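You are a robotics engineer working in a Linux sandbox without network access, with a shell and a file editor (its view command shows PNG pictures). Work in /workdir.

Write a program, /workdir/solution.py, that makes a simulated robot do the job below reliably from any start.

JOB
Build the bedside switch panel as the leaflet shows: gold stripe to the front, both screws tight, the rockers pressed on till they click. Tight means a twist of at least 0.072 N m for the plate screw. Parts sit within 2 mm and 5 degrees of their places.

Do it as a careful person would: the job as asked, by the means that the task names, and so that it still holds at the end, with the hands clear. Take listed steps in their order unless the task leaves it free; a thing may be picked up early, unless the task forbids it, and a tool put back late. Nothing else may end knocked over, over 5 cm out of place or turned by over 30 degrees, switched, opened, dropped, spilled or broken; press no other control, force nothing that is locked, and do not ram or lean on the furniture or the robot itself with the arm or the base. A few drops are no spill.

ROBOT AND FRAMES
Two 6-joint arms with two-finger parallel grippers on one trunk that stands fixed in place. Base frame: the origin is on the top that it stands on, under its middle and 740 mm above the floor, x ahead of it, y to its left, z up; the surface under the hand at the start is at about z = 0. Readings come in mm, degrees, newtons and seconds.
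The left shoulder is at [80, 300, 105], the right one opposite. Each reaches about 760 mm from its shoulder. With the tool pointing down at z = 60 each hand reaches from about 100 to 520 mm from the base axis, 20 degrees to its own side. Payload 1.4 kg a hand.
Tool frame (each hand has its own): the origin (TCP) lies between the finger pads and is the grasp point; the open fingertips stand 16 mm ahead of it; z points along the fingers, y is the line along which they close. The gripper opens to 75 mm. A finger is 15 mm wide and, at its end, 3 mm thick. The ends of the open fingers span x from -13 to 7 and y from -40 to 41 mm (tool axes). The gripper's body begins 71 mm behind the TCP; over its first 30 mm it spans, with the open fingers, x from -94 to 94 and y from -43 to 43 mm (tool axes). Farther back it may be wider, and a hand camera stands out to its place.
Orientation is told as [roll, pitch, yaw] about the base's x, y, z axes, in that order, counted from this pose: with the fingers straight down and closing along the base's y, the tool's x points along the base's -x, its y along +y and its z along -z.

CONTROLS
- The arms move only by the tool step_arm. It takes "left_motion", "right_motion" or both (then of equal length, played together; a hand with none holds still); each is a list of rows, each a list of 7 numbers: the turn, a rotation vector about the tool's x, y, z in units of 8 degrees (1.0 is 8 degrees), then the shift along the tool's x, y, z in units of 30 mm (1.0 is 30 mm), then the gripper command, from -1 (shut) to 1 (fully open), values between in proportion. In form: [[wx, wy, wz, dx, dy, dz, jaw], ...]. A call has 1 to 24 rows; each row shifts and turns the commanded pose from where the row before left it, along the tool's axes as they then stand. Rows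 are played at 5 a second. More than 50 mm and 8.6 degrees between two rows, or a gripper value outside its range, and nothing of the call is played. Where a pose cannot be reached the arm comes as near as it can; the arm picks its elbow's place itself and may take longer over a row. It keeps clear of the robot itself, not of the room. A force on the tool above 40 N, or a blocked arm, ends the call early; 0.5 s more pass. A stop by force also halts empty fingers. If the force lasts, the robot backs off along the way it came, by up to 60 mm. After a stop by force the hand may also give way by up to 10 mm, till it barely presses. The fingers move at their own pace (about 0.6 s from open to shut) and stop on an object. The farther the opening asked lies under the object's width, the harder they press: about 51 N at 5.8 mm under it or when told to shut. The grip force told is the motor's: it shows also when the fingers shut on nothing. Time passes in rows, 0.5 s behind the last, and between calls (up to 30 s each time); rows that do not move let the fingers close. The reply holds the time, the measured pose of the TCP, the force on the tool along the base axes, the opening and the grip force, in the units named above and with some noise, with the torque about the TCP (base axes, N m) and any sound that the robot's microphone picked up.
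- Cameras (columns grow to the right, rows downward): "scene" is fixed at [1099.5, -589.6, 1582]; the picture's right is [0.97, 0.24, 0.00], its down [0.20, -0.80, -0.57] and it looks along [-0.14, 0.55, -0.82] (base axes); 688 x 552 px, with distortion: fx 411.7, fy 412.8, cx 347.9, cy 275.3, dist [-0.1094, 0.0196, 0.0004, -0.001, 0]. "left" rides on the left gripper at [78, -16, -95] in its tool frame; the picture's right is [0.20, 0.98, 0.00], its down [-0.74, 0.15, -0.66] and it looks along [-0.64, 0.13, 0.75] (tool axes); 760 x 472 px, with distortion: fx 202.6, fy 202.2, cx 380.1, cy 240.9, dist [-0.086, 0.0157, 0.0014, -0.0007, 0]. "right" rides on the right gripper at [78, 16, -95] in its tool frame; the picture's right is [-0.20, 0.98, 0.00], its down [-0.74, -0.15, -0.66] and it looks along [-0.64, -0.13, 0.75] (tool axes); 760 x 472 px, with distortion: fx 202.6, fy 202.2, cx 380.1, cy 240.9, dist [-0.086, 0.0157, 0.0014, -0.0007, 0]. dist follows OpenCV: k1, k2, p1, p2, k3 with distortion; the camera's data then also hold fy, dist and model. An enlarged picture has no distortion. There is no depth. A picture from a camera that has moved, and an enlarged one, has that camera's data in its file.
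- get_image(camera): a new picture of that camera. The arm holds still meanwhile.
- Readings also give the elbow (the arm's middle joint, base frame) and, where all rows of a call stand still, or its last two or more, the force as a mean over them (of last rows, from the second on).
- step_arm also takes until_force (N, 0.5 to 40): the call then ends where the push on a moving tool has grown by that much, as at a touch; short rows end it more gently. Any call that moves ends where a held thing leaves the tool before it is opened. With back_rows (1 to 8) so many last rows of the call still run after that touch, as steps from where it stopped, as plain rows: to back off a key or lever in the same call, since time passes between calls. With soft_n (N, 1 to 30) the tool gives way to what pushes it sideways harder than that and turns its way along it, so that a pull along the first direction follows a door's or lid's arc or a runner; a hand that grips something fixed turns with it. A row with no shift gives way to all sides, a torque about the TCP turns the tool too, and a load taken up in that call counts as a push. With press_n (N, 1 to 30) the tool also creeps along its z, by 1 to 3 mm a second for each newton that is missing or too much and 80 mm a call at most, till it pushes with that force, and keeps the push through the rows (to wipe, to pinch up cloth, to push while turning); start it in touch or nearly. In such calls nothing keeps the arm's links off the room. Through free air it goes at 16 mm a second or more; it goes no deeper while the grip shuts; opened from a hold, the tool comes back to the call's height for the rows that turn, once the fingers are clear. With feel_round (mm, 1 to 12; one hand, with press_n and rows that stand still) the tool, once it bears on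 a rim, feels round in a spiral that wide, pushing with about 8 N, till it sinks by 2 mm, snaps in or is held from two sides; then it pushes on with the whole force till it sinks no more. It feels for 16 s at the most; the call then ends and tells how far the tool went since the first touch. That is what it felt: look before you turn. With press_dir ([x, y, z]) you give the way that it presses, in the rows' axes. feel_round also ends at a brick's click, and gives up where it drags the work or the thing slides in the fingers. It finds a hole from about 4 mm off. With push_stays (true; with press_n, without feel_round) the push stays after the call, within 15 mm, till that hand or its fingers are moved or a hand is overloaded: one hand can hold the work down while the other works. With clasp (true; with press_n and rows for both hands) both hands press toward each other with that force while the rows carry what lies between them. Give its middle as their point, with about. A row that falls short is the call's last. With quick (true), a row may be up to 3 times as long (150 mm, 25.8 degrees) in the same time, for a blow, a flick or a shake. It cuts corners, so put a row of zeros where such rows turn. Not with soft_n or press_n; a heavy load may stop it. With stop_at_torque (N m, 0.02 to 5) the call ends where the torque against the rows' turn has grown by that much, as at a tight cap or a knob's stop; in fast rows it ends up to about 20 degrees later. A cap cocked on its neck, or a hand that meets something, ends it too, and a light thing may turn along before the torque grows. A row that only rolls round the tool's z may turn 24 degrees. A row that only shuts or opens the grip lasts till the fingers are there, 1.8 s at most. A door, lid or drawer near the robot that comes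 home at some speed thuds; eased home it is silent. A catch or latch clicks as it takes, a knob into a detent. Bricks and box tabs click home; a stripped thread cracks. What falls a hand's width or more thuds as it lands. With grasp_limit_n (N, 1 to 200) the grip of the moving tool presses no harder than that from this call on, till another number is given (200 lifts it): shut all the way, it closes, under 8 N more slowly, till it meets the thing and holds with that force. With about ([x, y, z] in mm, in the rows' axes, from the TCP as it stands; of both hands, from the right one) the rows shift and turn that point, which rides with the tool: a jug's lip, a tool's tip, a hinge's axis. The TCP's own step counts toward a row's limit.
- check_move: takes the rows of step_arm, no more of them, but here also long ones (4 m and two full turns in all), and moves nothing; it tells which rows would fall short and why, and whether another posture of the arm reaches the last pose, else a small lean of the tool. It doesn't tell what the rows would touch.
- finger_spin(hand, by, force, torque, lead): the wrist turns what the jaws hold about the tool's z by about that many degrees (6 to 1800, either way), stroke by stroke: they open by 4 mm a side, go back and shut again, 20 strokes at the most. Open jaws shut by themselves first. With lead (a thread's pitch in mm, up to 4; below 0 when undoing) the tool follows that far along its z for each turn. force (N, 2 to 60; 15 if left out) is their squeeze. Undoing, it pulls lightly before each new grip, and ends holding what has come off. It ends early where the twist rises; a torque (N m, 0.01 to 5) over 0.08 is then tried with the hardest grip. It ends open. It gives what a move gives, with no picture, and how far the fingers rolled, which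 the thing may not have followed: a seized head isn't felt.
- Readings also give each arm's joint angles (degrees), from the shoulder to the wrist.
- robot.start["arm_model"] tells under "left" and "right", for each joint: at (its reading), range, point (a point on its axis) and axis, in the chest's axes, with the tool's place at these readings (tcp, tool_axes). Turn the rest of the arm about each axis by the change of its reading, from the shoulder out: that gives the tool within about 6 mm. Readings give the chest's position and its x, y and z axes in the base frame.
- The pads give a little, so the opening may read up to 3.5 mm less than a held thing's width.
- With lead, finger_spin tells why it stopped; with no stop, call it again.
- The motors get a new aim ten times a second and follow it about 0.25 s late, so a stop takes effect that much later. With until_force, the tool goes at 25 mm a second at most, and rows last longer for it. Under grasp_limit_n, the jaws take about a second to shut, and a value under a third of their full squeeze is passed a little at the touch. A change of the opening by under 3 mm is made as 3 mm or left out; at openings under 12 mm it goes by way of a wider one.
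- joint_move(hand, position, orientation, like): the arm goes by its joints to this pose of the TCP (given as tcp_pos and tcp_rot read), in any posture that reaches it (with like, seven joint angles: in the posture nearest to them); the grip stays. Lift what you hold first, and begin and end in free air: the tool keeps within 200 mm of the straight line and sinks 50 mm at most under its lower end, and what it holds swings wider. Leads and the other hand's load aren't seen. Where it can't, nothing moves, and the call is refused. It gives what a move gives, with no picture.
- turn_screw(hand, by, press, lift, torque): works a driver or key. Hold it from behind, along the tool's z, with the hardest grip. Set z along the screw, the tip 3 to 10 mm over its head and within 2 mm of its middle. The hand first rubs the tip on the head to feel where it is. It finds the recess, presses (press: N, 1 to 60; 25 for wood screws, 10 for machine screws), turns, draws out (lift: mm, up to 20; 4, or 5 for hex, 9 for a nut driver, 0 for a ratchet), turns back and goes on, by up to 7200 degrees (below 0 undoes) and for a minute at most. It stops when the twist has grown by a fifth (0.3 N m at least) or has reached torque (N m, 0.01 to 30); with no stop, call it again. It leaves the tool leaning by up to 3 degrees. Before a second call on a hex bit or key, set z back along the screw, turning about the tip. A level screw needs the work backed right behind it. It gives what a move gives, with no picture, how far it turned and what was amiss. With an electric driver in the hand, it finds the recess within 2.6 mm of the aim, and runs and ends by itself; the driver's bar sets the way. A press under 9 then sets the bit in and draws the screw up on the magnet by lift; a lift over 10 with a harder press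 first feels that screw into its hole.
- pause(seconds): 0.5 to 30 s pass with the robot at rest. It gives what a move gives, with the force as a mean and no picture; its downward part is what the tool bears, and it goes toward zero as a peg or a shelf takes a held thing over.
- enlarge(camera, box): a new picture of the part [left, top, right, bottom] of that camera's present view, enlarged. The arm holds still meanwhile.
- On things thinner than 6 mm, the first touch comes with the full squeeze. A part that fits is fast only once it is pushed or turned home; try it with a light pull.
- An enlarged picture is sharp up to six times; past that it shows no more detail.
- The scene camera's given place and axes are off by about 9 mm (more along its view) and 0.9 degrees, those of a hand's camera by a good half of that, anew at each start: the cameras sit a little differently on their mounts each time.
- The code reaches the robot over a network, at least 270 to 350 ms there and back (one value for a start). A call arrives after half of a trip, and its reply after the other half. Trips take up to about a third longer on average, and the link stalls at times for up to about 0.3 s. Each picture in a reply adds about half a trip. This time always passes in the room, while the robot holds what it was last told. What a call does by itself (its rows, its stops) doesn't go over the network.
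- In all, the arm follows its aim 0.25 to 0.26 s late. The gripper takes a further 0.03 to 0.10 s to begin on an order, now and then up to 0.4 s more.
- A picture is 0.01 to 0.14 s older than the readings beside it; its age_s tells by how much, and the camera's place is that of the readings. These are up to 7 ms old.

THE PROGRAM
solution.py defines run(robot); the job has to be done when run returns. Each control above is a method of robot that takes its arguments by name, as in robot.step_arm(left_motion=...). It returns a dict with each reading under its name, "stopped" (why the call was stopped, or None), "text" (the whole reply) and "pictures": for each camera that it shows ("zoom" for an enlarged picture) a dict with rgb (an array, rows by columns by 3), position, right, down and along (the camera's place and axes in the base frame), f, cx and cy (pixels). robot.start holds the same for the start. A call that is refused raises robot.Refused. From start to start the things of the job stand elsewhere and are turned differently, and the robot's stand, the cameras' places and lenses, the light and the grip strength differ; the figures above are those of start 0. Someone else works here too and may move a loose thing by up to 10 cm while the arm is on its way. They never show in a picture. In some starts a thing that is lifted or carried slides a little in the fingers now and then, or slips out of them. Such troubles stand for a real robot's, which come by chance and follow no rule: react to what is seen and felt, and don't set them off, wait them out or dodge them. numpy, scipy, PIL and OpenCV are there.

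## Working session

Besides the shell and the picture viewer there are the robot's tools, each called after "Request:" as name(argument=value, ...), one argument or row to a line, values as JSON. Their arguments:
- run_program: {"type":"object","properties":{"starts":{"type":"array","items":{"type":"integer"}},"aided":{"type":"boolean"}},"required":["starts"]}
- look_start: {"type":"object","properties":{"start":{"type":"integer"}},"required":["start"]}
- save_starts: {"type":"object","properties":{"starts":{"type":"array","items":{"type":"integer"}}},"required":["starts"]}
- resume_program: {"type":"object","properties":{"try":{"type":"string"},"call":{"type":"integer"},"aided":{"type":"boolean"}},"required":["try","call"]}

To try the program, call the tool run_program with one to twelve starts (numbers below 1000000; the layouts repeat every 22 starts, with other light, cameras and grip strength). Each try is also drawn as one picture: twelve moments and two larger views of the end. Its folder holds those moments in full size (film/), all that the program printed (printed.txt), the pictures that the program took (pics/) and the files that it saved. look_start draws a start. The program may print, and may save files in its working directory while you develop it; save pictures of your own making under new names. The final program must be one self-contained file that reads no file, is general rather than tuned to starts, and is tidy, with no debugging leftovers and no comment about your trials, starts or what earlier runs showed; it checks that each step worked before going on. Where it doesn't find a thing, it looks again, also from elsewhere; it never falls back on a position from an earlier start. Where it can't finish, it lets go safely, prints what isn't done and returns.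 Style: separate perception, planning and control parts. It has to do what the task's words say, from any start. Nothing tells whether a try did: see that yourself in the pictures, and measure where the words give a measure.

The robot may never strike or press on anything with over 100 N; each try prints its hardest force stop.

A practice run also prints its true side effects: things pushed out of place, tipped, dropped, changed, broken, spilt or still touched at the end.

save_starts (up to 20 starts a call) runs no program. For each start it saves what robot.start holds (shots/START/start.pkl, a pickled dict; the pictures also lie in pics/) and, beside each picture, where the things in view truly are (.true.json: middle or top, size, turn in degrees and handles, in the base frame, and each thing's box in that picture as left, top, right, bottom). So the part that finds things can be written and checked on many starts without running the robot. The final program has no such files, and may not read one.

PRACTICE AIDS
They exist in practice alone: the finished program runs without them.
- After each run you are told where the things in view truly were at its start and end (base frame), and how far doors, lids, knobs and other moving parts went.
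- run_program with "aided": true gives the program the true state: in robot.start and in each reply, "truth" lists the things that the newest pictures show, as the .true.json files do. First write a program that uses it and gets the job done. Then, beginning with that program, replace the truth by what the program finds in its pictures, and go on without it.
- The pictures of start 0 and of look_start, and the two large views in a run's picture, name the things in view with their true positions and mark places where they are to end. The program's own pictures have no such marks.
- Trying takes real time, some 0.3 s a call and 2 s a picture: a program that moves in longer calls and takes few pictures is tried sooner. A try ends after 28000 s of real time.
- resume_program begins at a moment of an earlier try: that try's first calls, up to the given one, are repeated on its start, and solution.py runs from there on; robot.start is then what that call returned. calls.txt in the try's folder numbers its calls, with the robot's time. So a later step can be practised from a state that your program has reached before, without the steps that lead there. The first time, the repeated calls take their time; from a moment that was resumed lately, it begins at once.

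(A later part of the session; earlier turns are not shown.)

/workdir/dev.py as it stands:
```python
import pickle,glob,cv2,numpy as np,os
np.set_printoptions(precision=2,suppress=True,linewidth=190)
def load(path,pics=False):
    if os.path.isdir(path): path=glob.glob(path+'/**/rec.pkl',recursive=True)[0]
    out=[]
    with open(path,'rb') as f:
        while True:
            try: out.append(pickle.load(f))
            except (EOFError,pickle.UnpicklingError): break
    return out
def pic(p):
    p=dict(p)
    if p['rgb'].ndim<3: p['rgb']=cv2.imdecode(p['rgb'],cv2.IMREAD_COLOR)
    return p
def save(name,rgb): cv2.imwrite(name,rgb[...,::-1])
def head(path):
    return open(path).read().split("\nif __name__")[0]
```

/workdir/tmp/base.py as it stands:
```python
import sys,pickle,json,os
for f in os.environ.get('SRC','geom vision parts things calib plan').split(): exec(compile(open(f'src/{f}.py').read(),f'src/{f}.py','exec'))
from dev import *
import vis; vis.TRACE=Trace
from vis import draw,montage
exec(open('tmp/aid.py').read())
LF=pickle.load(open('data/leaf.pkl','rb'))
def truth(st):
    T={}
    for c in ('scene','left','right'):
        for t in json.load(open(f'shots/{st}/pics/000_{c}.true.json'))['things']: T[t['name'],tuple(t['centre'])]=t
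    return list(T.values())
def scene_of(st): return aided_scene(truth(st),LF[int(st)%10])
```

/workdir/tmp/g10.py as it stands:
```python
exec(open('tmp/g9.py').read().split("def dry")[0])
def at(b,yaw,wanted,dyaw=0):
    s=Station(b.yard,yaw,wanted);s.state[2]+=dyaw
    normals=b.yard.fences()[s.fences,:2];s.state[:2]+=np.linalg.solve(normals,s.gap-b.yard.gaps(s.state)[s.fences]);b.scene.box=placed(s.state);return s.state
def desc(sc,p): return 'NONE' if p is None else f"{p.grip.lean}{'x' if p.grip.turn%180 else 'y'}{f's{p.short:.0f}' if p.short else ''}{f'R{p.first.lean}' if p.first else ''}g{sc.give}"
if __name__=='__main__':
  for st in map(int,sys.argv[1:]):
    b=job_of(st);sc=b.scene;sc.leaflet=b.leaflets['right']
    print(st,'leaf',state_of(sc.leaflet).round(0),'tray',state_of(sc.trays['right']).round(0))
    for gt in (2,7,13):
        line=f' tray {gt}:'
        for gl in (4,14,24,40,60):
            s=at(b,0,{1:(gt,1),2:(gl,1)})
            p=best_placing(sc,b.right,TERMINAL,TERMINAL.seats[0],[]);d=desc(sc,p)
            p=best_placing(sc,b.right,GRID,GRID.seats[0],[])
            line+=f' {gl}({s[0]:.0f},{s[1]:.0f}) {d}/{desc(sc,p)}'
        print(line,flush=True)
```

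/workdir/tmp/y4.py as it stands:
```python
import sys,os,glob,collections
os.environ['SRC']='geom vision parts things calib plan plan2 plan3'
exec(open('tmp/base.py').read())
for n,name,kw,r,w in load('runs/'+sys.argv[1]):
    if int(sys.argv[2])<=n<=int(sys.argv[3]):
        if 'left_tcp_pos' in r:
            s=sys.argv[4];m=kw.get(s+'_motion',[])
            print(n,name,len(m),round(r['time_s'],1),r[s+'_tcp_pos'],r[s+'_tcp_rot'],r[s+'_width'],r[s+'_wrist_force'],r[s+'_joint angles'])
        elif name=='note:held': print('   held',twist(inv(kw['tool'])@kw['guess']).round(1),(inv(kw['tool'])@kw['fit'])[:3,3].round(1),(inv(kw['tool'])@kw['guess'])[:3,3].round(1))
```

Request:
run_program(
  starts=[19,2],
)

```text
start 19: the program crashed; ended at 1494 s after 662 calls; force stops 0; side effects: none; picture: runs/034_start19/film.png
truly, at the start (base frame, mm): wall box middle [499.0, -36.0, 24.0], turned 155.0 degrees; grid frame middle [509.0, -301.0, 17.0], turned 92.0 degrees; switch module middle [563.0, 211.0, 19.0], turned 90.0 degrees; switch module middle [554.0, 415.0, 19.0], turned -104.0 degrees; cover plate middle [397.0, -305.0, 18.0], turned 92.0 degrees; switch module middle [563.0, 315.0, 19.0], turned 90.0 degrees; switch module middle [563.0, 367.0, 19.0], turned 90.0 degrees; switch module middle [556.0, 490.0, 15.0], turned -128.0 degrees; terminal block middle [574.0, -299.0, 14.0], turned 92.0 degrees; telephone jack module middle [400.0, 207.0, 17.0], turned 90.0 degrees; socket module middle [400.0, 270.0, 17.0], turned 90.0 degrees; switch rocker middle [487.0, 211.0, 10.0], turned 90.0 degrees; switch rocker middle [487.0, 419.0, 10.0], turned 90.0 degrees; switch rocker middle [474.0, 262.0, 10.0], turned 35.0 degrees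; switch rocker middle [487.0, 315.0, 10.0], turned 90.0 degrees; switch rocker middle [487.0, 367.0, 10.0], turned 90.0 degrees
truly, at the end (base frame, mm): wall box middle [399.0, 5.0, 24.0], turned 89.0 degrees; grid frame middle [399.0, 5.0, 43.0], turned 89.0 degrees; switch module middle [399.0, -83.0, 44.0], turned 90.0 degrees; switch module middle [399.0, -8.0, 44.0], turned -90.0 degrees; cover plate middle [399.0, 4.0, 51.0], turned 90.0 degrees; switch module middle [399.0, -58.0, 44.0], turned -90.0 degrees; switch module middle [399.0, -33.0, 44.0], turned -91.0 degrees; switch module middle [400.0, 17.0, 44.0], turned -91.0 degrees; telephone jack module middle [399.0, 42.0, 42.0], turned 90.0 degrees; socket module middle [399.0, 80.0, 42.0], turned 90.0 degrees; switch rocker middle [487.0, 211.0, 10.0], turned 90.0 degrees; switch rocker middle [487.0, 419.0, 10.0], turned 90.0 degrees; switch rocker middle [474.0, 262.0, 10.0], turned 35.0 degrees; switch rocker middle [487.0, 315.0, 10.0], turned 90.0 degrees; switch rocker middle [487.0, 367.0, 10.0], turned 90.0 degrees; plate screw middle [401.0, 125.0, 48.0], turned 20.0 degrees
te125 gr161 sw232 sw276 sw320 sw355 sw378 te402 so428 co505 sc658 Traceback (most recent call last):
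  File "<frozen runpy>", line 203, in _run_module_as_main
  File "<frozen runpy>", line 88, in _run_code
  File "solution.py", line 2703, in run
    part()
    ~~~~^^
  File "solution.py", line 2684, in work
    self.take_step(*self.todo[0])
    ~~~~~~~~~~~~~~^^^^^^^^^^^^^^^
  File "solution.py", line 2672, in take_step
    self.attempt(kind, kind.seats[index], getattr(self, side), station, again)
    ~~~~~~~~~~~~^^^^^^^^^^^^^^^^^^^^^^^^^^^^^^^^^^^^^^^^^^^^^^^^^^^^^^^^^^^^^^
  File "solution.py", line 2660, in attempt
    self.move_box(station, 2.2 if station is self.station and not again else max(1 - 0.15 * again, 0.6))
    ~~~~~~~~~~~~~^^^^^^^^^^^^^^^^^^^^^^^^^^^^^^^^^^^^^^^^^^^^^^^^^^^^^^^^^^^^^^^^^^^^^^^^^^^^^^^^^^^^^^^
  File "solution.py", line 2002, in move_box
    barred = [] if self.push(push) else barred + list(np.flatnonzero(alike))
                   ~~~~~~~~~^^^^^^
  File "solution.py", line 1944, in push
    felt = arm.shove(way, normals, 0.8 * self.friction * share, length > 50)
  File "solution.py", line 1828, in shove
    for stop in (3,) * halt + (6, 6, 6):
                ~~~~~^~~~~~
TypeError: can't multiply sequence by non-int of type 'numpy.bool'

start 2: the program crashed; ended at 1624 s after 724 calls; force stops 0; side effects: none; picture: runs/034_start2/film.png
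truly, at the start (base frame, mm): wall box middle [475.0, 24.0, 24.0], turned 21.0 degrees; grid frame middle [512.0, -336.0, 17.0], turned 88.0 degrees; switch module middle [562.0, 213.0, 19.0], turned 90.0 degrees; switch module middle [562.0, 265.0, 19.0], turned 90.0 degrees; cover plate middle [400.0, -332.0, 18.0], turned 88.0 degrees; switch module middle [561.0, 318.0, 19.0], turned 91.0 degrees; switch module middle [561.0, 369.0, 19.0], turned 90.0 degrees; switch module middle [561.0, 421.0, 19.0], turned 91.0 degrees; terminal block middle [577.0, -338.0, 14.0], turned 88.0 degrees; telephone jack module middle [399.0, 208.0, 17.0], turned 91.0 degrees; socket module middle [399.0, 271.0, 17.0], turned 91.0 degrees; switch rocker middle [486.0, 213.0, 10.0], turned 91.0 degrees; switch rocker middle [485.0, 420.0, 10.0], turned 90.0 degrees; switch rocker middle [485.0, 264.0, 10.0], turned 90.0 degrees; switch rocker middle [485.0, 317.0, 10.0], turned 90.0 degrees; switch rocker middle [485.0, 368.0, 10.0], turned 90.0 degrees
truly, at the end (base frame, mm): wall box middle [372.0, -9.0, 24.0], turned 83.0 degrees; switch module middle [361.0, -96.0, 44.0], turned 83.0 degrees; switch module middle [364.0, -71.0, 44.0], turned 83.0 degrees; cover plate middle [371.0, -8.0, 51.0], turned 83.0 degrees; switch module middle [367.0, -46.0, 44.0], turned -97.0 degrees; switch module middle [370.0, -21.0, 44.0], turned -97.0 degrees; switch module middle [373.0, 4.0, 44.0], turned -97.0 degrees; telephone jack module middle [376.0, 29.0, 42.0], turned 83.0 degrees; socket module middle [380.0, 65.0, 42.0], turned 83.0 degrees; switch rocker middle [486.0, 213.0, 10.0], turned 91.0 degrees; switch rocker middle [485.0, 420.0, 10.0], turned 90.0 degrees; switch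 rocker middle [486.0, 264.0, 10.0], turned 90.0 degrees; switch rocker middle [485.0, 317.0, 10.0], turned 90.0 degrees; switch rocker middle [485.0, 368.0, 10.0], turned 90.0 degrees; plate screw middle [386.0, 110.0, 46.0], turned 83.0 degrees; switch panel leaflet middle [198.0, -2.0, 133.0], turned 83.0 degrees
te94 gr116 sw193 sw213 sw251 sw293 sw333 te369 so401 co469 sc720 Traceback (most recent call last):
  File "<frozen runpy>", line 203, in _run_module_as_main
  File "<frozen runpy>", line 88, in _run_code
  File "solution.py", line 2703, in run
    part()
    ~~~~^^
  File "solution.py", line 2684, in work
    self.take_step(*self.todo[0])
    ~~~~~~~~~~~~~~^^^^^^^^^^^^^^^
  File "solution.py", line 2672, in take_step
    self.attempt(kind, kind.seats[index], getattr(self, side), station, again)
    ~~~~~~~~~~~~^^^^^^^^^^^^^^^^^^^^^^^^^^^^^^^^^^^^^^^^^^^^^^^^^^^^^^^^^^^^^^
  File "solution.py", line 2660, in attempt
    self.move_box(station, 2.2 if station is self.station and not again else max(1 - 0.15 * again, 0.6))
    ~~~~~~~~~~~~~^^^^^^^^^^^^^^^^^^^^^^^^^^^^^^^^^^^^^^^^^^^^^^^^^^^^^^^^^^^^^^^^^^^^^^^^^^^^^^^^^^^^^^^
  File "solution.py", line 2002, in move_box
    barred = [] if self.push(push) else barred + list(np.flatnonzero(alike))
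                   ~~~~~~~~~^^^^^^
  File "solution.py", line 1944, in push
    felt = arm.shove(way, normals, 0.8 * self.friction * share, length > 50)
  File "solution.py", line 1828, in shove
    for stop in (3,) * halt + (6, 6, 6):
                ~~~~~^~~~~~
TypeError: can't multiply sequence by non-int of type 'numpy.bool'
```

```bash
cd /workdir; ./py tmp/a1.py 034_start19 505 9999 | cut -c1-220
```

```text
505 check cover  0.5 -0.2 0.4 0.0 -0.0 0.4 | 0.77 208
513 slide width=2.70 felt=0.00 shift=(-3.5 -41.5 0.0) made=(23.3 5.0 33.8 -0.3 -0.1 -0.4) before=(312.3 23.2 0.0 91.8)
525 find what=tray fit=(476.5 315.0 -0.3 89.5) support=0.66
525 stock sci(375,421,90) scl(376,351,-90) swr(489,367,89) swr(487,210,89) swr(488,314,-91) swr(474,262,36) swr(489,420,-90)
525 find what=leaflet fit=(309.8 -17.4 0.3 92.0) support=0.69
525 spin lean=0 first=90 sweep=160 give=-5
525 screwpick yaw=-60 room=7.49
528 sight screw  0.1 -0.5 1.5 -0.0 -0.1 -0.1 | 0.53 178
528 sight screw -0.4 0.2 -0.0 -0.0 -0.0 -0.0 | 0.48 39
535 held screw -0.6 0.3 -0.0 -0.0 0.0 0.0 | 0.60 77
538 seat screw -6.7 0.4 1.0 -0.0 -0.0 1.1 | 0.79 297
541 seat screw 0.1 0.2 0.2 -0.1 -0.3 0.2 | 0.67 259
541 held screw -0.0 -0.1 0.0 0.0 -0.0 0.0 | 0.59 54
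543 insert 0 1.2 -1.4 23.2 > -0.3 0.2 16.6 > -0.7 -0.6 4.6
545 stroke turned=159.94 tip=(-0.9 -0.4 -1.2) lag=-0.95 torque=5.00 grip=52.90 width=7.80 twisted=False
549 seat screw -0.4 0.1 0.0 0.1 0.1 -0.3 | 0.82 240
549 check screw 0.2 0.0 4.8 -0.0 0.0 -0.0 | 0.45 39
555 step_arm stopped in row 5 (left hand): the torque grew by the amount asked; the commanded pose is now the measured one
555 stroke turned=6.94 tip=(-0.5 0.4 -1.0) lag=0.00 torque=-8.00 grip=53.40 width=7.80 twisted=True
560 seat screw 0.4 0.1 -0.1 0.0 -0.0 -0.0 | 0.77 251
560 check screw -0.1 -0.1 5.1 0.0 -0.0 0.0 | 0.52 39
567 stroke turned=159.74 tip=(-1.4 2.4 -0.7) lag=-1.09 torque=3.00 grip=53.30 width=7.80 twisted=False
573 stroke turned=159.73 tip=(-1.6 2.8 -1.0) lag=-1.09 torque=4.00 grip=53.10 width=7.80 twisted=False
577 seat screw -0.1 -0.2 0.1 -0.0 0.0 -0.1 | 0.81 250
577 check screw 0.0 -0.0 4.2 -0.0 0.0 -0.0 | 0.45 38
579 step_arm stopped in row 9 (left hand): the torque grew by the amount asked; the commanded pose is now the measured one
579 stroke turned=30.74 tip=(-1.7 -0.2 0.4) lag=0.00 torque=-6.00 grip=52.90 width=7.80 twisted=True
584 seat screw -0.0 -0.1 0.1 -0.0 0.0 0.0 | 0.77 250
584 check screw -0.1 -0.1 4.4 0.0 -0.0 -0.0 | 0.54 37
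591 stroke turned=159.53 tip=(-1.2 1.1 -1.2) lag=-1.11 torque=2.00 grip=52.80 width=7.80 twisted=False
597 stroke turned=159.53 tip=(-0.9 1.8 -0.7) lag=-1.07 torque=8.00 grip=53.20 width=7.80 twisted=False
601 seat screw 0.4 0.4 -0.1 0.1 0.0 -0.0 | 0.83 245
601 check screw -0.0 -0.1 3.3 -0.0 0.0 -0.0 | 0.48 37
608 stroke turned=159.53 tip=(-1.2 2.0 -0.2) lag=-1.06 torque=0.00 grip=53.20 width=7.80 twisted=False
614 stroke turned=159.74 tip=(-0.8 3.0 -0.2) lag=-1.03 torque=9.00 grip=53.00 width=7.80 twisted=False
619 step_arm stopped in row 6 (left hand): the torque grew by the amount asked; the commanded pose is now the measured one
619 stroke turned=15.34 tip=(-0.4 -0.4 0.3) lag=0.00 torque=-7.00 grip=53.10 width=7.80 twisted=True
624 seat screw -0.3 0.2 0.2 0.0 -0.0 0.1 | 0.79 248
624 check screw 0.4 0.1 2.1 -0.0 0.0 -0.0 | 0.49 36
632 step_arm stopped in row 5 (left hand): the torque grew by the amount asked; the commanded pose is now the measured one
632 stroke turned=9.44 tip=(0.2 0.1 0.3) lag=0.00 torque=-9.00 grip=52.40 width=7.80 twisted=True
637 seat screw -0.1 -0.1 -0.3 0.1 -0.0 0.0 | 0.79 249
637 check screw 0.1 0.0 1.2 -0.0 0.0 -0.0 | 0.41 36
646 stroke turned=159.54 tip=(0.0 2.1 -0.0) lag=-1.17 torque=5.00 grip=53.30 width=7.80 twisted=False
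651 step_arm stopped in row 5 (left hand): the torque grew by the amount asked; the commanded pose is now the measured one
651 stroke turned=10.84 tip=(0.8 0.9 0.4) lag=0.00 torque=-9.00 grip=53.20 width=7.80 twisted=True
656 seat screw 0.2 -1.0 0.3 -0.1 0.0 -0.1 | 0.77 244
656 check screw 0.1 -0.0 2.5 0.0 0.0 0.0 | 0.31 37
660 box  -5.4 1.0 -0.3 -0.5 -0.4 0.4 | 0.62 589
```

```bash
cd /workdir; ./py tmp/a1.py 034_start2 440 9999 | cut -c1-200
```

```text
441 drag before=(454.0 52.5 0.0 23.0) after=(371.3 -22.2 0.0 85.7) goal=(370.3 -24.8 87.6) side=right width=6.70 count=(18, 18) give=-2
446 box  1.7 12.6 0.0 0.3 -0.3 -2.2 | 0.67 625
448 facing kind=cover plate lead=0.62 support=0.83
448 choice cover plate 0.0 5.0 [-40.   38.4] 5.5 None False -5
451 sight cover  -0.8 -1.5 -0.0 0.2 0.1 -0.4 | 0.77 220
456 held cover  -0.2 1.1 -0.5 0.8 -0.4 0.2 | 0.81 223
458 held cover  -0.0 0.0 -0.0 0.0 0.0 -0.0 | 0.81 223
458 seat cover  -0.8 -1.7 -0.0 0.1 0.0 -0.1 | 0.74 112
463 held cover  -0.0 0.0 -0.0 0.0 0.0 -0.0 | 0.82 223
463 seat cover  0.1 0.0 0.2 0.0 0.0 0.0 | 0.75 136
466 insert 4.5 0.4 -0.1 12.5 > 0.3 -0.9 4.3 > 0.3 -0.9 4.3 > 0.3 -0.2 3.2 > 0.9 -0.0 3.6
469 check cover  0.9 -0.0 -0.3 0.2 0.2 0.2 | 0.77 193
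479 slide width=3.10 felt=12.26 shift=(0.2 -48.0 0.0) made=(14.0 -11.3 38.1 1.3 -2.2 1.3) before=(286.6 28.2 0.0 84.5)
491 find what=tray fit=(473.0 318.3 -0.4 90.1) support=0.69
491 stock sci(372,420,2) scl(372,352,90) swr(486,369,-90) swr(485,213,90) swr(485,316,89) swr(485,264,90) swr(486,422,-90)
491 find what=leaflet fit=(290.6 -11.5 -0.1 82.9) support=0.68
491 spin lean=15 first=30 sweep=130 give=-5
491 screwpick yaw=0 room=9
493 sight screw  -1.1 -1.8 2.0 0.1 -0.2 -0.1 | 0.53 293
493 sight screw -0.6 -0.2 -0.0 -0.0 -0.0 -0.0 | 0.51 55
500 held screw -0.6 0.6 0.0 0.0 0.0 -0.0 | 0.60 82
502 seat screw -2.5 1.0 0.5 -0.0 -0.1 -0.6 | 0.75 330
505 seat screw -0.6 -0.1 1.1 -0.2 0.2 0.3 | 0.75 326
505 held screw -0.0 -0.1 0.0 0.0 0.0 -0.0 | 0.71 48
507 insert 0 0.6 -0.7 20.7 > -1.0 -0.2 13.7 > -1.0 0.5 5.0
508 stroke turned=130.30 tip=(1.8 2.1 0.5) lag=-0.64 torque=7.00 grip=53.30 width=7.70 twisted=False
511 seat screw -0.1 -0.1 -0.2 -0.1 -0.0 -0.3 | 0.72 310
511 check screw 0.0 0.1 4.5 -0.0 0.0 -0.0 | 0.46 34
517 stroke turned=130.23 tip=(1.4 2.2 -1.0) lag=-0.80 torque=4.00 grip=53.00 width=7.70 twisted=False
527 stroke turned=129.80 tip=(1.9 3.9 -0.9) lag=-0.67 torque=3.00 grip=52.80 width=7.70 twisted=False
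531 stroke turned=129.78 tip=(1.6 2.2 -0.5) lag=-0.73 torque=4.00 grip=53.30 width=7.70 twisted=False
534 seat screw -0.7 0.2 0.1 -0.0 -0.2 -0.1 | 0.69 310
534 check screw 0.2 -0.2 3.8 0.0 0.0 0.0 | 0.43 39
536 stroke turned=129.75 tip=(2.3 2.7 0.1) lag=-0.76 torque=3.00 grip=52.70 width=7.70 twisted=False
540 stroke turned=129.70 tip=(2.3 3.5 -0.4) lag=-0.78 torque=6.00 grip=52.90 width=7.70 twisted=False
552 stroke turned=130.37 tip=(1.9 1.9 -0.4) lag=-0.67 torque=6.00 grip=53.10 width=7.70 twisted=False
555 seat screw 0.0 1.3 -0.2 0.0 -0.0 -0.1 | 0.70 313
555 check screw -0.0 0.0 1.9 -0.0 -0.0 -0.0 | 0.27 30
563 step_arm stopped in row 4 (left hand): the torque grew by the amount asked; the commanded pose is now the measured one
563 stroke turned=5.46 tip=(-0.1 -1.8 -0.2) lag=0.00 torque=-1.00 grip=53.40 width=7.70 twisted=True
568 seat screw 0.5 0.7 -0.1 0.0 0.0 0.1 | 0.76 327
568 check screw 0.1 -0.2 1.4 0.0 0.0 0.0 | 0.27 30
576 step_arm stopped in row 6 (left hand): the torque grew by the amount asked; the commanded pose is now the measured one
576 stroke turned=24.71 tip=(0.8 -1.3 -0.0) lag=0.00 torque=-4.00 grip=52.80 width=7.70 twisted=True
581 seat screw -0.6 -0.3 0.0 0.0 0.0 -0.1 | 0.75 320
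581 check screw 0.1 -0.1 2.6 0.0 0.0 -0.0 | 0.30 30
585 stroke turned=130.22 tip=(1.6 -1.1 -0.4) lag=-0.95 torque=1.00 grip=53.00 width=7.70 twisted=False
588 seat screw 0.3 -0.0 0.2 0.0 -0.1 -0.0 | 0.71 308
588 check screw 0.0 -0.1 0.9 0.0 0.0 -0.0 | 0.34 30
592 step_arm stopped in row 4 (left hand): the torque grew by the amount asked; the commanded pose is now the measured one
592 stroke turned=6.22 tip=(1.0 -1.3 -0.4) lag=0.00 torque=-7.00 grip=52.50 width=7.70 twisted=True
597 seat screw 0.1 0.0 -0.0 -0.0 0.0 -0.1 | 0.76 319
597 check screw 0.2 -0.3 2.2 0.0 0.0 -0.0 | 0.35 30
603 step_arm stopped in row 5 (left hand): the torque grew by the amount asked; the commanded pose is now the measured one
603 stroke turned=9.08 tip=(1.7 -0.9 -0.1) lag=0.00 torque=-9.00 grip=52.60 width=7.70 twisted=True
608 seat screw 0.0 0.2 -0.0 -0.0 0.0 0.1 | 0.75 324
608 check screw 0.2 -0.3 2.2 0.0 0.0 0.0 | 0.36 30
612 stroke turned=129.97 tip=(2.0 -0.0 -0.5) lag=-0.64 torque=3.00 grip=53.00 width=7.70 twisted=False
615 seat screw 0.1 -0.4 -0.0 0.0 -0.0 -0.0 | 0.68 309
615 check screw 0.0 -0.0 1.7 0.0 0.0 0.0 | 0.32 31
617 stroke turned=129.85 tip=(2.0 0.4 1.0) lag=-0.66 torque=3.00 grip=52.70 width=7.40 twisted=False
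621 stroke turned=129.65 tip=(1.1 0.6 -0.2) lag=-1.01 torque=7.00 grip=52.80 width=7.70 twisted=False
625 step_arm stopped in row 4 (left hand): the torque grew by the amount asked; the commanded pose is now the measured one
625 stroke turned=9.57 tip=(0.4 -0.5 -0.4) lag=0.00 torque=-6.00 grip=52.80 width=7.70 twisted=True
630 seat screw 0.3 0.6 -0.2 -0.0 -0.0 -0.5 | 0.73 324
630 check screw 0.0 -0.1 0.4 0.0 0.0 -0.0 | 0.32 30
634 stroke turned=130.05 tip=(0.6 -1.1 -0.2) lag=-0.63 torque=4.00 grip=53.00 width=7.70 twisted=False
642 stroke turned=130.01 tip=(0.4 -1.9 -0.2) lag=-0.78 torque=5.00 grip=52.80 width=7.70 twisted=False
646 stroke turned=129.80 tip=(0.5 0.1 -0.2) lag=-0.98 torque=5.00 grip=53.10 width=7.70 twisted=False
649 seat screw 0.3 -2.0 0.4 -0.0 0.3 -0.1 | 0.73 302
649 check screw 0.1 -0.1 -0.4 0.0 0.0 -0.0 | 0.41 31
655 stroke turned=130.29 tip=(0.7 2.5 -0.5) lag=-0.63 torque=2.00 grip=52.80 width=7.40 twisted=False
663 stroke turned=129.64 tip=(0.4 2.2 -0.7) lag=-0.96 torque=4.00 grip=52.80 width=7.40 twisted=False
673 stroke turned=129.21 tip=(0.4 2.4 -0.6) lag=-1.35 torque=12.00 grip=53.20 width=7.40 twisted=False
676 seat screw 0.2 2.3 -1.2 0.1 -0.0 0.2 | 0.69 319
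676 check screw 0.1 -0.2 -1.1 0.0 0.0 -0.0 | 0.39 19
682 stroke turned=129.03 tip=(0.5 0.5 0.7) lag=-1.73 torque=14.00 grip=53.30 width=7.70 twisted=False
692 stroke turned=128.88 tip=(0.4 0.2 0.5) lag=-1.93 torque=18.00 grip=53.30 width=7.70 twisted=False
702 step_arm stopped in row 5 (left hand): the torque grew by the amount asked; the commanded pose is now the measured one
702 stroke turned=15.62 tip=(-0.0 -1.6 0.9) lag=0.00 torque=-15.00 grip=53.30 width=7.40 twisted=True
707 seat screw -1.2 -0.2 1.3 -0.1 -0.2 -0.0 | 0.74 324
707 check screw -0.0 -0.0 0.1 0.0 -0.0 0.0 | 0.40 23
713 step_arm stopped in row 5 (left hand): the torque grew by the amount asked; the commanded pose is now the measured one
713 stroke turned=14.28 tip=(0.7 -1.3 -0.4) lag=0.00 torque=-12.00 grip=52.60 width=7.20 twisted=True
718 seat screw -0.6 -0.7 -0.2 -0.0 -0.0 -0.2 | 0.75 318
718 check screw -0.0 0.1 -0.3 -0.0 -0.0 0.0 | 0.38 23
722 box  -5.5 3.4 0.7 0.0 -0.1 -0.9 | 0.72 472
```

```bash
cd /workdir; cat > tmp/w1.py <<'E'
import sys,time,collections
from dev import load
for run in sys.argv[1:]:
    L=load('runs/'+run)
    print(run,time.strftime('%H:%M:%S',time.gmtime(L[0][4])),time.strftime('%H:%M:%S',time.gmtime(L[-1][4])))
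    c=collections.defaultdict(lambda:[0,0.0,0.0]);last=L[0][4];ts=0
    for n,name,kw,r,w in L[1:]:
        k=name if name.startswith('note') else name
        c[k][0]+=1;c[k][1]+=w-last;last=w
        if 'time_s' in r: c[k][2]+=r['time_s']-ts;ts=r['time_s']
    for k,v in sorted(c.items(),key=lambda kv:-kv[1][1])[:12]: print('  ',k,v[0],round(v[1]),round(v[2]))
E
./py tmp/w1.py 034_start19 034_start2 032_start19; ./py tmp/a1.py 034_start2 0 480 find,slide,drag,box,msg | cut -c1-200; nproc; uptime
```

```text
034_start19 08:02:07 09:00:31
   step_arm 528 3236 1474
   enlarge 68 95 0
   get_image 54 73 0
   note:find 18 29 0
   joint_move 12 28 19
   note:choice 10 9 0
   note:spin 1 8 0
   note:held 39 7 0
   note:box 24 7 0
   note:seat 31 5 0
   note:check 18 4 0
   note:sight 17 2 0
034_start2 08:02:12 09:14:39
   step_arm 588 4083 1606
   enlarge 78 107 0
   get_image 45 63 0
   note:find 16 27 0
   joint_move 13 25 18
   note:choice 10 10 0
   note:seat 37 8 0
   note:spin 1 7 0
   note:check 24 6 0
   note:held 43 5 0
   note:box 11 3 0
   note:sight 17 2 0
032_start19 07:27:31 07:55:57
   step_arm 378 1502 1142
   get_image 66 73 0
   note:find 26 52 0
   enlarge 43 50 0
   note:choice 11 13 0
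   joint_move 3 4 4
   note:held 21 4 0
   note:box 17 4 0
   note:seat 12 2 0
   note:sight 20 2 0
   note:check 5 1 0
   note:facing 2 0 0
12 find what=box fit=(478.5 22.5 -2.5 22.3) support=0.69
12 find what=leaflet fit=(297.5 14.1 -0.3 86.9) support=0.66
12 find what=tray fit=(473.6 318.0 -0.1 90.0) support=0.70
12 find what=leaflet fit=(297.6 13.9 -0.3 87.0) support=0.66
25 find what=box fit=(470.3 25.6 4.6 21.6) support=0.73
25 find what=leaflet fit=(298.1 6.7 0.1 88.4) support=0.54
25 find what=tray fit=(473.2 -331.6 -0.2 88.7) support=0.59
25 find what=leaflet fit=(298.8 7.3 0.1 87.7) support=0.58
29 box  1.3 1.0 0.5 0.3 -0.3 -0.2 | 0.80 352
33 box  1.0 1.1 2.6 0.3 -0.2 -0.2 | 0.73 359
39 slide width=2.60 felt=0.73 shift=(0.7 16.7 0.0) made=(9.0 -1.2 14.5 -0.1 0.4 -0.2) before=(298.8 7.3 0.0 87.7)
51 find what=tray fit=(473.0 -332.1 -0.3 88.4) support=0.58
51 find what=leaflet fit=(296.2 26.2 0.1 87.5) support=0.62
59 drag before=(475.1 23.5 0.0 21.2) after=(439.7 -137.4 0.0 -2.4) goal=(438.7 -131.6 -1.6) side=right width=4.10 count=(16, 16) give=-2
64 box  1.7 -1.6 0.5 0.2 -0.2 -0.0 | 0.79 414
69 drag before=(441.3 -139.2 0.0 -2.5) after=(440.2 -131.5 0.0 -1.7) goal=(438.7 -131.6 -1.6) side=right width=3.80 count=(3, 3) give=-2
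74 box  0.4 -2.2 0.4 0.1 -0.1 -0.2 | 0.78 423
118 box  0.6 0.9 0.4 0.5 -0.4 0.1 | 0.73 692
123 drag before=(440.2 -134.3 0.0 -2.1) after=(450.1 33.1 0.0 -1.5) goal=(451.6 34.6 -0.6) side=right width=3.80 count=(16, 23) give=-2
128 box  0.3 -3.0 0.0 -0.5 0.0 -0.5 | 0.71 696
138 slide width=3.40 felt=16.51 shift=(-1.3 -48.9 0.0) made=(13.9 -12.8 34.2 2.2 -2.7 1.4) before=(297.3 31.0 0.0 87.0)
150 find what=tray fit=(473.7 317.8 -0.2 90.0) support=0.70
150 find what=leaflet fit=(296.7 -8.5 -0.4 84.5) support=0.62
155 drag before=(450.4 30.5 0.0 -2.0) after=(465.1 111.3 0.0 -1.2) goal=(468.2 113.3 0.0) side=left width=3.80 count=(10, 10) give=-2
160 box  -4.0 -3.7 1.0 -0.0 -0.2 -1.5 | 0.74 697
403 box  3.7 -0.0 0.7 -0.3 -0.2 -0.1 | 0.66 694
409 drag before=(460.7 109.5 0.0 -2.3) after=(454.4 54.2 0.0 24.3) goal=(462.2 56.9 25.3) side=left width=3.80 count=(8, 23) give=-2
414 box  -0.2 -1.3 1.2 0.4 0.0 -1.2 | 0.67 632
422 slide width=2.60 felt=1.20 shift=(-8.0 34.8 0.0) made=(23.9 -10.2 27.7 0.0 0.2 -0.2) before=(308.1 -11.0 0.0 87.5)
434 find what=tray fit=(473.9 -333.1 -0.2 88.4) support=0.56
434 find what=leaflet fit=(294.0 27.7 0.3 87.6) support=0.63
441 drag before=(454.0 52.5 0.0 23.0) after=(371.3 -22.2 0.0 85.7) goal=(370.3 -24.8 87.6) side=right width=6.70 count=(18, 18) give=-2
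446 box  1.7 12.6 0.0 0.3 -0.3 -2.2 | 0.67 625
479 slide width=3.10 felt=12.26 shift=(0.2 -48.0 0.0) made=(14.0 -11.3 38.1 1.3 -2.2 1.3) before=(286.6 28.2 0.0 84.5)
2
 09:16:49 up 10:21,  0 users,  load average: 0.03, 0.02, 0.00
```

```bash
cd /workdir; ./py tmp/w1.py $(ls runs | grep ^028) | grep -E "^028|step_arm"; cat > tmp/w2.py <<'E'
import sys,time
from dev import load
L=load('runs/'+sys.argv[1]);last=L[0][4];ts=0;out=[]
for n,name,kw,r,w in L[1:]:
    if 'time_s' in r and n%40<2 and name=='step_arm' and r['time_s']-ts>30:
        out.append(f"{n}:{r['time_s']:.0f}({(w-last)/(r['time_s']-ts):.1f})");last=w;ts=r['time_s']
print(' '.join(out))
E
./py tmp/w2.py 034_start2; ./py tmp/w2.py 034_start19
```

```text
028_start0 04:28:39 05:12:33
   step_arm 654 2424 1560
028_start1 04:28:24 06:21:33
   step_arm 1009 6563 2528
028_start2 04:28:25 05:27:52
   step_arm 739 3336 1753
028_start3 04:28:41 06:10:59
   step_arm 1013 5956 2541
028_start4 04:28:41 05:49:23
   step_arm 909 4546 2240
028_start5 04:28:25 06:01:10
   step_arm 953 5365 2397
028_start7 04:28:25 05:37:48
   step_arm 907 3877 2168
028_start9 04:28:40 06:01:28
   step_arm 884 5383 2358
40:114(1.4) 80:220(1.8) 120:295(2.0) 161:408(2.1) 201:480(2.4) 240:551(2.0) 280:622(2.1) 321:697(2.1) 360:770(2.1) 400:841(2.8) 440:954(2.6) 480:1037(2.7) 520:1146(2.9) 560:1252(3.8) 600:1323(3.3) 640:1421(3.9) 680:1530(3.9) 720:1612(4.1)
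40:122(1.4) 80:234(1.7) 120:322(1.9) 160:403(1.7) 200:512(2.2) 240:588(2.1) 280:662(2.0) 321:740(2.1) 360:814(2.0) 400:884(2.7) 440:966(3.6) 480:1082(2.0) 520:1164(2.2) 561:1259(2.5) 600:1362(3.7) 640:1442(3.5)
```

```bash
cd /workdir; ls runs/034_start2/ runs/034_start2/film | head -40; ./py tmp/y4.py 034_start2 129 140 left | cut -c1-220
```

```text
runs/034_start2/:
calls.txt
film
film.png
pics
printed.txt
rec.pkl
solution.py

runs/034_start2/film:
00_0s.png
01_58s.png
02_127s.png
03_189s.png
04_266s.png
05_384s.png
06_597s.png
07_820s.png
08_1011s.png
09_1184s.png
10_1457s.png
11_1624s.png
129 step_arm 0 318.4 [398.0, 323.5, 243.5] [0.9, -29.5, 3.1] 74.9 [0.1, 0.0, 0.1] [-3.6, 2.1, 0.0, 77.0, 71.4, 90.6, -0.4]
130 joint_move 0 319.4 [396.7, 324.2, 240.1] [0.7, -28.9, 3.4] 74.9 [0.4, 0.8, 0.5] [-3.8, 2.1, 0.0, 77.6, 71.4, 90.5, -0.4]
131 step_arm 22 324.7 [246.6, 262.2, 110.1] [-42.6, 51.6, 51.4] 40.1 [-0.4, -0.5, 0.1] [-36.2, 10.2, 0.0, 131.9, 77.6, 36.5, 15.9]
132 step_arm 6 326.8 [253.4, 237.0, 95.2] [-42.5, 51.4, 51.8] 40.1 [0.6, 2.9, -0.7] [-29.7, 8.1, 0.0, 136.8, 66.4, 32.6, 25.8]
133 step_arm 2 328.4 [254.5, 236.5, 95.8] [-42.9, 50.8, 51.5] 2.6 [-0.3, 3.2, 0.1] [-29.5, 7.5, 0.0, 136.8, 66.0, 32.4, 26.3]
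134 step_arm 6 330.6 [252.5, 212.4, 95.0] [-42.8, 50.1, 51.4] 2.6 [0.2, 3.3, -0.1] [-23.4, 1.7, 0.0, 141.5, 57.6, 30.2, 36.7]
135 step_arm 6 332.6 [267.2, 198.1, 94.0] [-43.9, 47.5, 53.0] 3.4 [4.2, 16.2, 5.6] [-18.4, -4.0, 0.0, 144.9, 44.1, 29.2, 51.8]
136 step_arm 5 334.5 [266.9, 197.4, 94.3] [-44.0, 47.7, 52.8] 3.4 [4.6, 16.8, 6.1] [-18.3, -4.0, 0.0, 144.9, 44.2, 29.1, 51.8]
137 step_arm 5 336.3 [267.2, 196.5, 94.7] [-44.5, 47.7, 52.3] 3.4 [8.8, 22.8, 4.5] [-18.0, -4.0, 0.0, 145.0, 43.8, 28.7, 52.0]
138 step_arm 3 337.9 [267.1, 200.0, 93.6] [-43.9, 47.5, 53.4] 3.4 [1.6, 0.6, 4.0] [-18.9, -3.9, 0.0, 144.9, 44.5, 29.3, 51.3]
139 step_arm 2 339.6 [265.9, 199.9, 93.4] [-43.9, 47.4, 53.1] 40.3 [-0.6, -0.3, 1.0] [-19.0, -3.9, 0.0, 144.9, 44.9, 29.3, 50.8]
140 step_arm 7 341.8 [259.4, 225.0, 108.5] [-42.8, 51.0, 51.7] 40.3 [-1.2, -2.8, 0.6] [-26.1, 3.7, 0.0, 136.7, 65.0, 30.7, 32.2]
```

View /workdir/runs/034_start2/film.png

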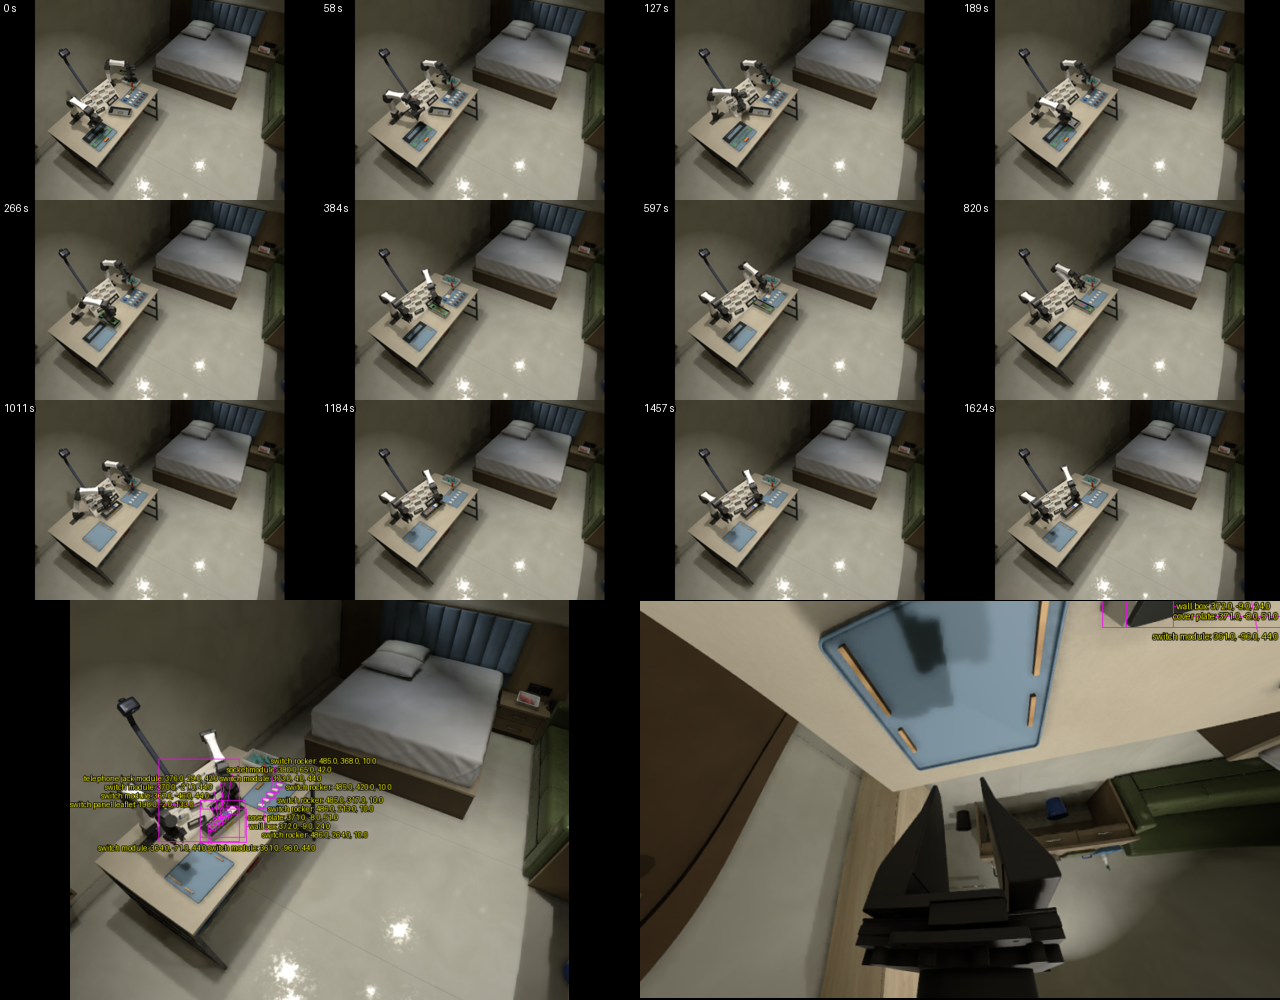

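```bash
cd /workdir; ./py tmp/y4.py 034_start2 472 481 left | cut -c1-220;  ./py tmp/y4.py 034_start19 507 514 left | cut -c1-220; ./py tmp/y4.py 034_start2 416 423 right | cut -c1-220; ./py tmp/a1.py 034_start19 0 505 slide,msg | cut -c1-200
```

```text
472 step_arm 21 1022.8 [245.7, 261.8, 113.3] [-43.1, 51.6, 48.7] 39.8 [0.0, 0.4, 0.9] [-35.4, 11.3, 0.0, 130.2, 80.0, 37.2, 13.6]
473 step_arm 6 1024.8 [251.3, 235.8, 98.6] [-42.9, 50.8, 49.0] 39.8 [0.5, 2.8, 0.4] [-28.8, 8.6, 0.0, 135.2, 69.0, 33.4, 23.3]
474 step_arm 2 1026.3 [253.3, 235.3, 99.7] [-43.7, 51.1, 49.0] 2.6 [1.3, 1.9, 0.7] [-28.8, 8.6, 0.0, 135.3, 68.5, 32.5, 23.9]
475 step_arm 6 1028.3 [251.9, 210.4, 98.5] [-43.4, 50.7, 48.9] 2.6 [0.1, 2.0, -0.4] [-22.5, 3.3, 0.0, 139.8, 60.2, 30.1, 34.1]
476 step_arm 6 1030.4 [262.4, 194.8, 96.5] [-43.7, 48.2, 50.6] 3.1 [3.8, 13.6, 2.7] [-17.5, -2.5, 0.0, 143.3, 48.0, 29.1, 48.2]
477 step_arm 5 1032.3 [262.1, 194.3, 96.8] [-43.7, 48.5, 50.5] 3.1 [4.3, 15.7, 4.6] [-17.4, -2.4, 0.0, 143.3, 48.1, 29.0, 48.2]
478 step_arm 4 1033.9 [263.3, 193.5, 97.0] [-44.1, 48.5, 50.2] 3.1 [5.8, 18.8, 3.1] [-17.2, -2.4, 0.0, 143.3, 47.6, 28.8, 48.7]
479 step_arm 3 1035.4 [264.3, 195.3, 95.8] [-43.9, 48.2, 50.8] 3.1 [2.2, 0.4, 3.1] [-17.6, -2.3, 0.0, 143.3, 47.4, 29.0, 48.7]
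480 step_arm 2 1036.8 [261.4, 194.9, 97.1] [-43.1, 49.0, 51.1] 40.1 [0.2, -0.7, 1.5] [-17.6, -2.3, 0.0, 143.3, 48.7, 29.1, 48.2]
481 step_arm 7 1039.0 [258.3, 222.9, 112.3] [-43.5, 50.9, 48.8] 40.1 [-0.9, -2.3, -0.5] [-25.0, 4.7, 0.0, 135.1, 67.6, 31.0, 29.7]
507 joint_move 0 1128.7 [403.7, 327.9, 204.5] [0.6, -22.5, 3.7] 15.9 [-2.0, 0.5, -1.0] [-4.4, 7.3, 0.0, 78.8, 71.4, 90.3, -0.6]
508 step_arm 21 1133.7 [239.3, 249.6, 109.6] [-43.8, 50.2, 55.6] 40.0 [1.2, 0.8, -0.2] [-36.8, 2.5, 0.0, 139.0, 71.8, 33.6, 21.8]
509 step_arm 6 1135.7 [249.9, 226.3, 94.7] [-44.4, 49.2, 55.3] 40.0 [1.7, 2.4, -0.4] [-29.1, -0.7, 0.0, 144.0, 57.3, 29.9, 35.4]
510 step_arm 2 1137.3 [252.6, 225.5, 99.5] [-46.2, 49.9, 54.9] 2.7 [1.0, 4.4, 2.7] [-29.1, -1.1, 0.0, 144.1, 57.0, 28.3, 36.2]
511 step_arm 6 1139.3 [248.0, 203.5, 98.8] [-45.3, 49.9, 55.4] 2.7 [0.3, 3.2, -1.0] [-23.2, -8.0, 0.0, 149.0, 48.6, 27.4, 48.2]
512 step_arm 6 1141.3 [249.8, 184.2, 98.7] [-45.8, 49.8, 55.2] 2.7 [0.0, 4.9, 1.9] [-17.0, -13.8, 0.0, 153.4, 37.1, 26.8, 62.5]
513 step_arm 2 1142.6 [250.3, 185.5, 98.2] [-45.5, 49.9, 55.9] 2.7 [1.7, -1.1, 4.6] [-17.3, -13.8, 0.0, 153.5, 37.1, 26.9, 62.6]
514 step_arm 2 1144.1 [250.1, 185.1, 98.2] [-45.3, 50.1, 56.1] 39.7 [-1.1, 0.1, 1.5] [-17.2, -13.8, 0.0, 153.5, 37.1, 26.9, 62.8]
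416 joint_move 0 880.8 [405.0, -329.1, 207.9] [-0.9, -23.0, -3.5] 15.8 [-2.2, -0.6, -1.1] [-4.4, 7.3, 0.0, 78.1, 71.6, 90.5, -0.9]
417 step_arm 21 885.9 [238.0, -242.4, 114.7] [48.4, 48.4, -53.0] 39.8 [1.7, -1.7, 0.4] [-36.1, -1.1, 0.0, 141.4, 70.0, 30.7, 22.2]
418 step_arm 7 888.2 [244.1, -215.8, 103.1] [48.2, 49.0, -53.0] 39.8 [0.0, -1.2, 0.2] [-27.7, -5.4, 0.0, 146.9, 55.7, 27.3, 37.9]
419 step_arm 2 890.0 [245.4, -215.2, 103.5] [48.7, 49.2, -53.0] 2.6 [-0.2, -1.7, 0.3] [-27.6, -5.4, 0.0, 147.1, 55.0, 26.8, 38.5]
420 step_arm 5 891.8 [240.1, -197.8, 102.9] [48.6, 49.2, -52.7] 2.6 [0.1, -4.0, 0.3] [-22.8, -11.3, 0.0, 151.4, 47.9, 25.8, 48.2]
421 step_arm 6 894.0 [233.9, -178.6, 102.7] [48.6, 49.2, -52.5] 2.6 [1.7, -2.8, -0.1] [-16.8, -18.8, 0.0, 156.3, 38.5, 25.6, 61.5]
422 step_arm 2 895.2 [234.5, -179.2, 102.4] [48.5, 49.2, -52.7] 2.6 [-0.4, -3.1, 0.9] [-17.0, -18.8, 0.0, 156.3, 38.5, 25.7, 61.5]
423 step_arm 2 896.7 [234.6, -179.4, 102.4] [48.5, 49.1, -52.8] 39.6 [1.4, -2.1, 0.5] [-17.1, -18.8, 0.0, 156.3, 38.5, 25.7, 61.5]
40 slide width=2.70 felt=0.98 shift=(-1.4 68.8 0.0) made=(35.9 -1.3 58.5 0.2 -0.4 -0.1) before=(317.3 -44.8 0.0 91.2)
61 step_arm the right upper arm leant on something, up to 8 N
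88 step_arm stopped in row 7 (right hand): the arm was blocked; the commanded pose is now the measured one
181 slide width=2.70 felt=1.41 shift=(1.8 -41.3 0.0) made=(22.9 1.7 34.8 -0.2 0.4 0.1) before=(307.8 23.3 0.0 92.0)
455 slide width=2.70 felt=2.38 shift=(11.5 38.8 0.0) made=(16.5 8.1 36.1 0.2 0.2 0.1) before=(308.1 -15.9 0.0 90.1)
```

```bash
cd /workdir; cat tmp/g12.py | head -40; cat tmp/g9.py | head -60; ls data
```

```text
exec(open('tmp/g10.py').read().split("if __name__")[0])
st=int(sys.argv[1])
for y in (-15,-5,5,15,25,36):
    b=job_of(st);sc=b.scene;line=f'{st} y={y}:'
    for s in b.leaflets: b.leaflets[s]=shifted(b.leaflets[s],(y-b.leaflets[s][1,3])*Y)
    for kind,i,side,place in STEPS:
        arm=getattr(b,side);sc.leaflet=b.leaflets[side];seat=kind.seats[i];at(b,*place)
        if kind is SCREW:
            p=best_spinning(sc,arm,seat);line+=f' sc:{p.grip.lean}/{p.sweep}g{sc.give}' if p else ' sc:NONE'
            t=Thing(SCREW,None);t.seat=seat;sc.things.append(t);sc.racked.pop(0);continue
        p=best_placing(sc,arm,kind,seat,[]);line+=' '+(kind.name[:2]+':' if i==(4 if kind is ROCKER else 0) else '')+desc(sc,p).replace('g-5','')
        if p: p.thing.seat=p.seat
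        else: sc.loose(kind)[0].seat=seat
    print(line,flush=True)
exec(open('tmp/f0.py').read())
OUT=pickle.load(open('data/cal30.pkl','rb'));KINDS['screwdriver']=DRIVER
def job_of(st):
    R,S,T=load30(st);b=Job(R);cal,box,trays,leaf,things=OUT[st];sc=b.scene
    for a,(v,c) in zip(b.arms,cal): a.calibration.values,a.calibration.covariance=v,c
    sc.box,sc.trays,b.leaflets,sc.things=box,trays,leaf,[Thing(KINDS[n],T) for n,T in things];sc.leaflet=leaf['right']
    b.yard=Yard(sc,b.arms);return b
def dry(st,rng,steps=STEPS):
    b=job_of(st);sc=b.scene;line=f'{st}:';at=None;t0=time.time()
    for kind,i,side,place in steps:
        arm=getattr(b,side);sc.leaflet=b.leaflets[side];seat=kind.seats[i]
        if place is not at:
            s=Station(b.yard,*place);at=place
            while True:
                state=s.state+rng.uniform(-1,1,3)*(14,14,3)
                if s.miss(state)<1 and b.yard.gaps(state).min()>0: break
            sc.box=placed(state);line+=f' [{",".join(f"{g:.0f}" for g in b.yard.gaps(state)[s.fences])}]'
        if kind is SCREW:
            p=best_spinning(sc,arm,seat);line+=f' sc:{p.grip.lean}/{p.sweep}g{sc.give}' if p else ' sc:NONE'
            t=Thing(SCREW,None);t.seat=seat;sc.things.append(t);sc.racked.pop(0);continue
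        p=best_placing(sc,arm,kind,seat,[])
        if p is None: line+=f' {kind.name[:2]}:NONE';sc.loose(kind)[0].seat=seat;continue
        line+=f" {kind.name[:2] if i==(4 if kind is ROCKER else 0) else ''}{p.grip.lean}{'x' if p.grip.turn%180 else 'y'}{f's{p.short:.0f}' if p.short else ''}{f'R{p.first.lean}' if p.first else ''}{f'g{sc.give}' if sc.give>-5 else ''}"
        p.thing.seat=p.seat
    print(line,f'{time.time()-t0:.0f}s',flush=True)
if __name__=='__main__':
    for st in map(int,sys.argv[1:]): dry(st,np.random.default_rng(st))
block.pkl
c008_1.pkl
c008_3.pkl
c008_7.pkl
cal30.pkl
cal9_0.pkl
cal9_1.pkl
cal9_2.pkl
cal9_3.pkl
cal9_4.pkl
cal9_5.pkl
cal9_6.pkl
cal9_7.pkl
cal9_8.pkl
cal9_9.pkl
lags.pkl
leaf.pkl
screwchecks.pkl
```

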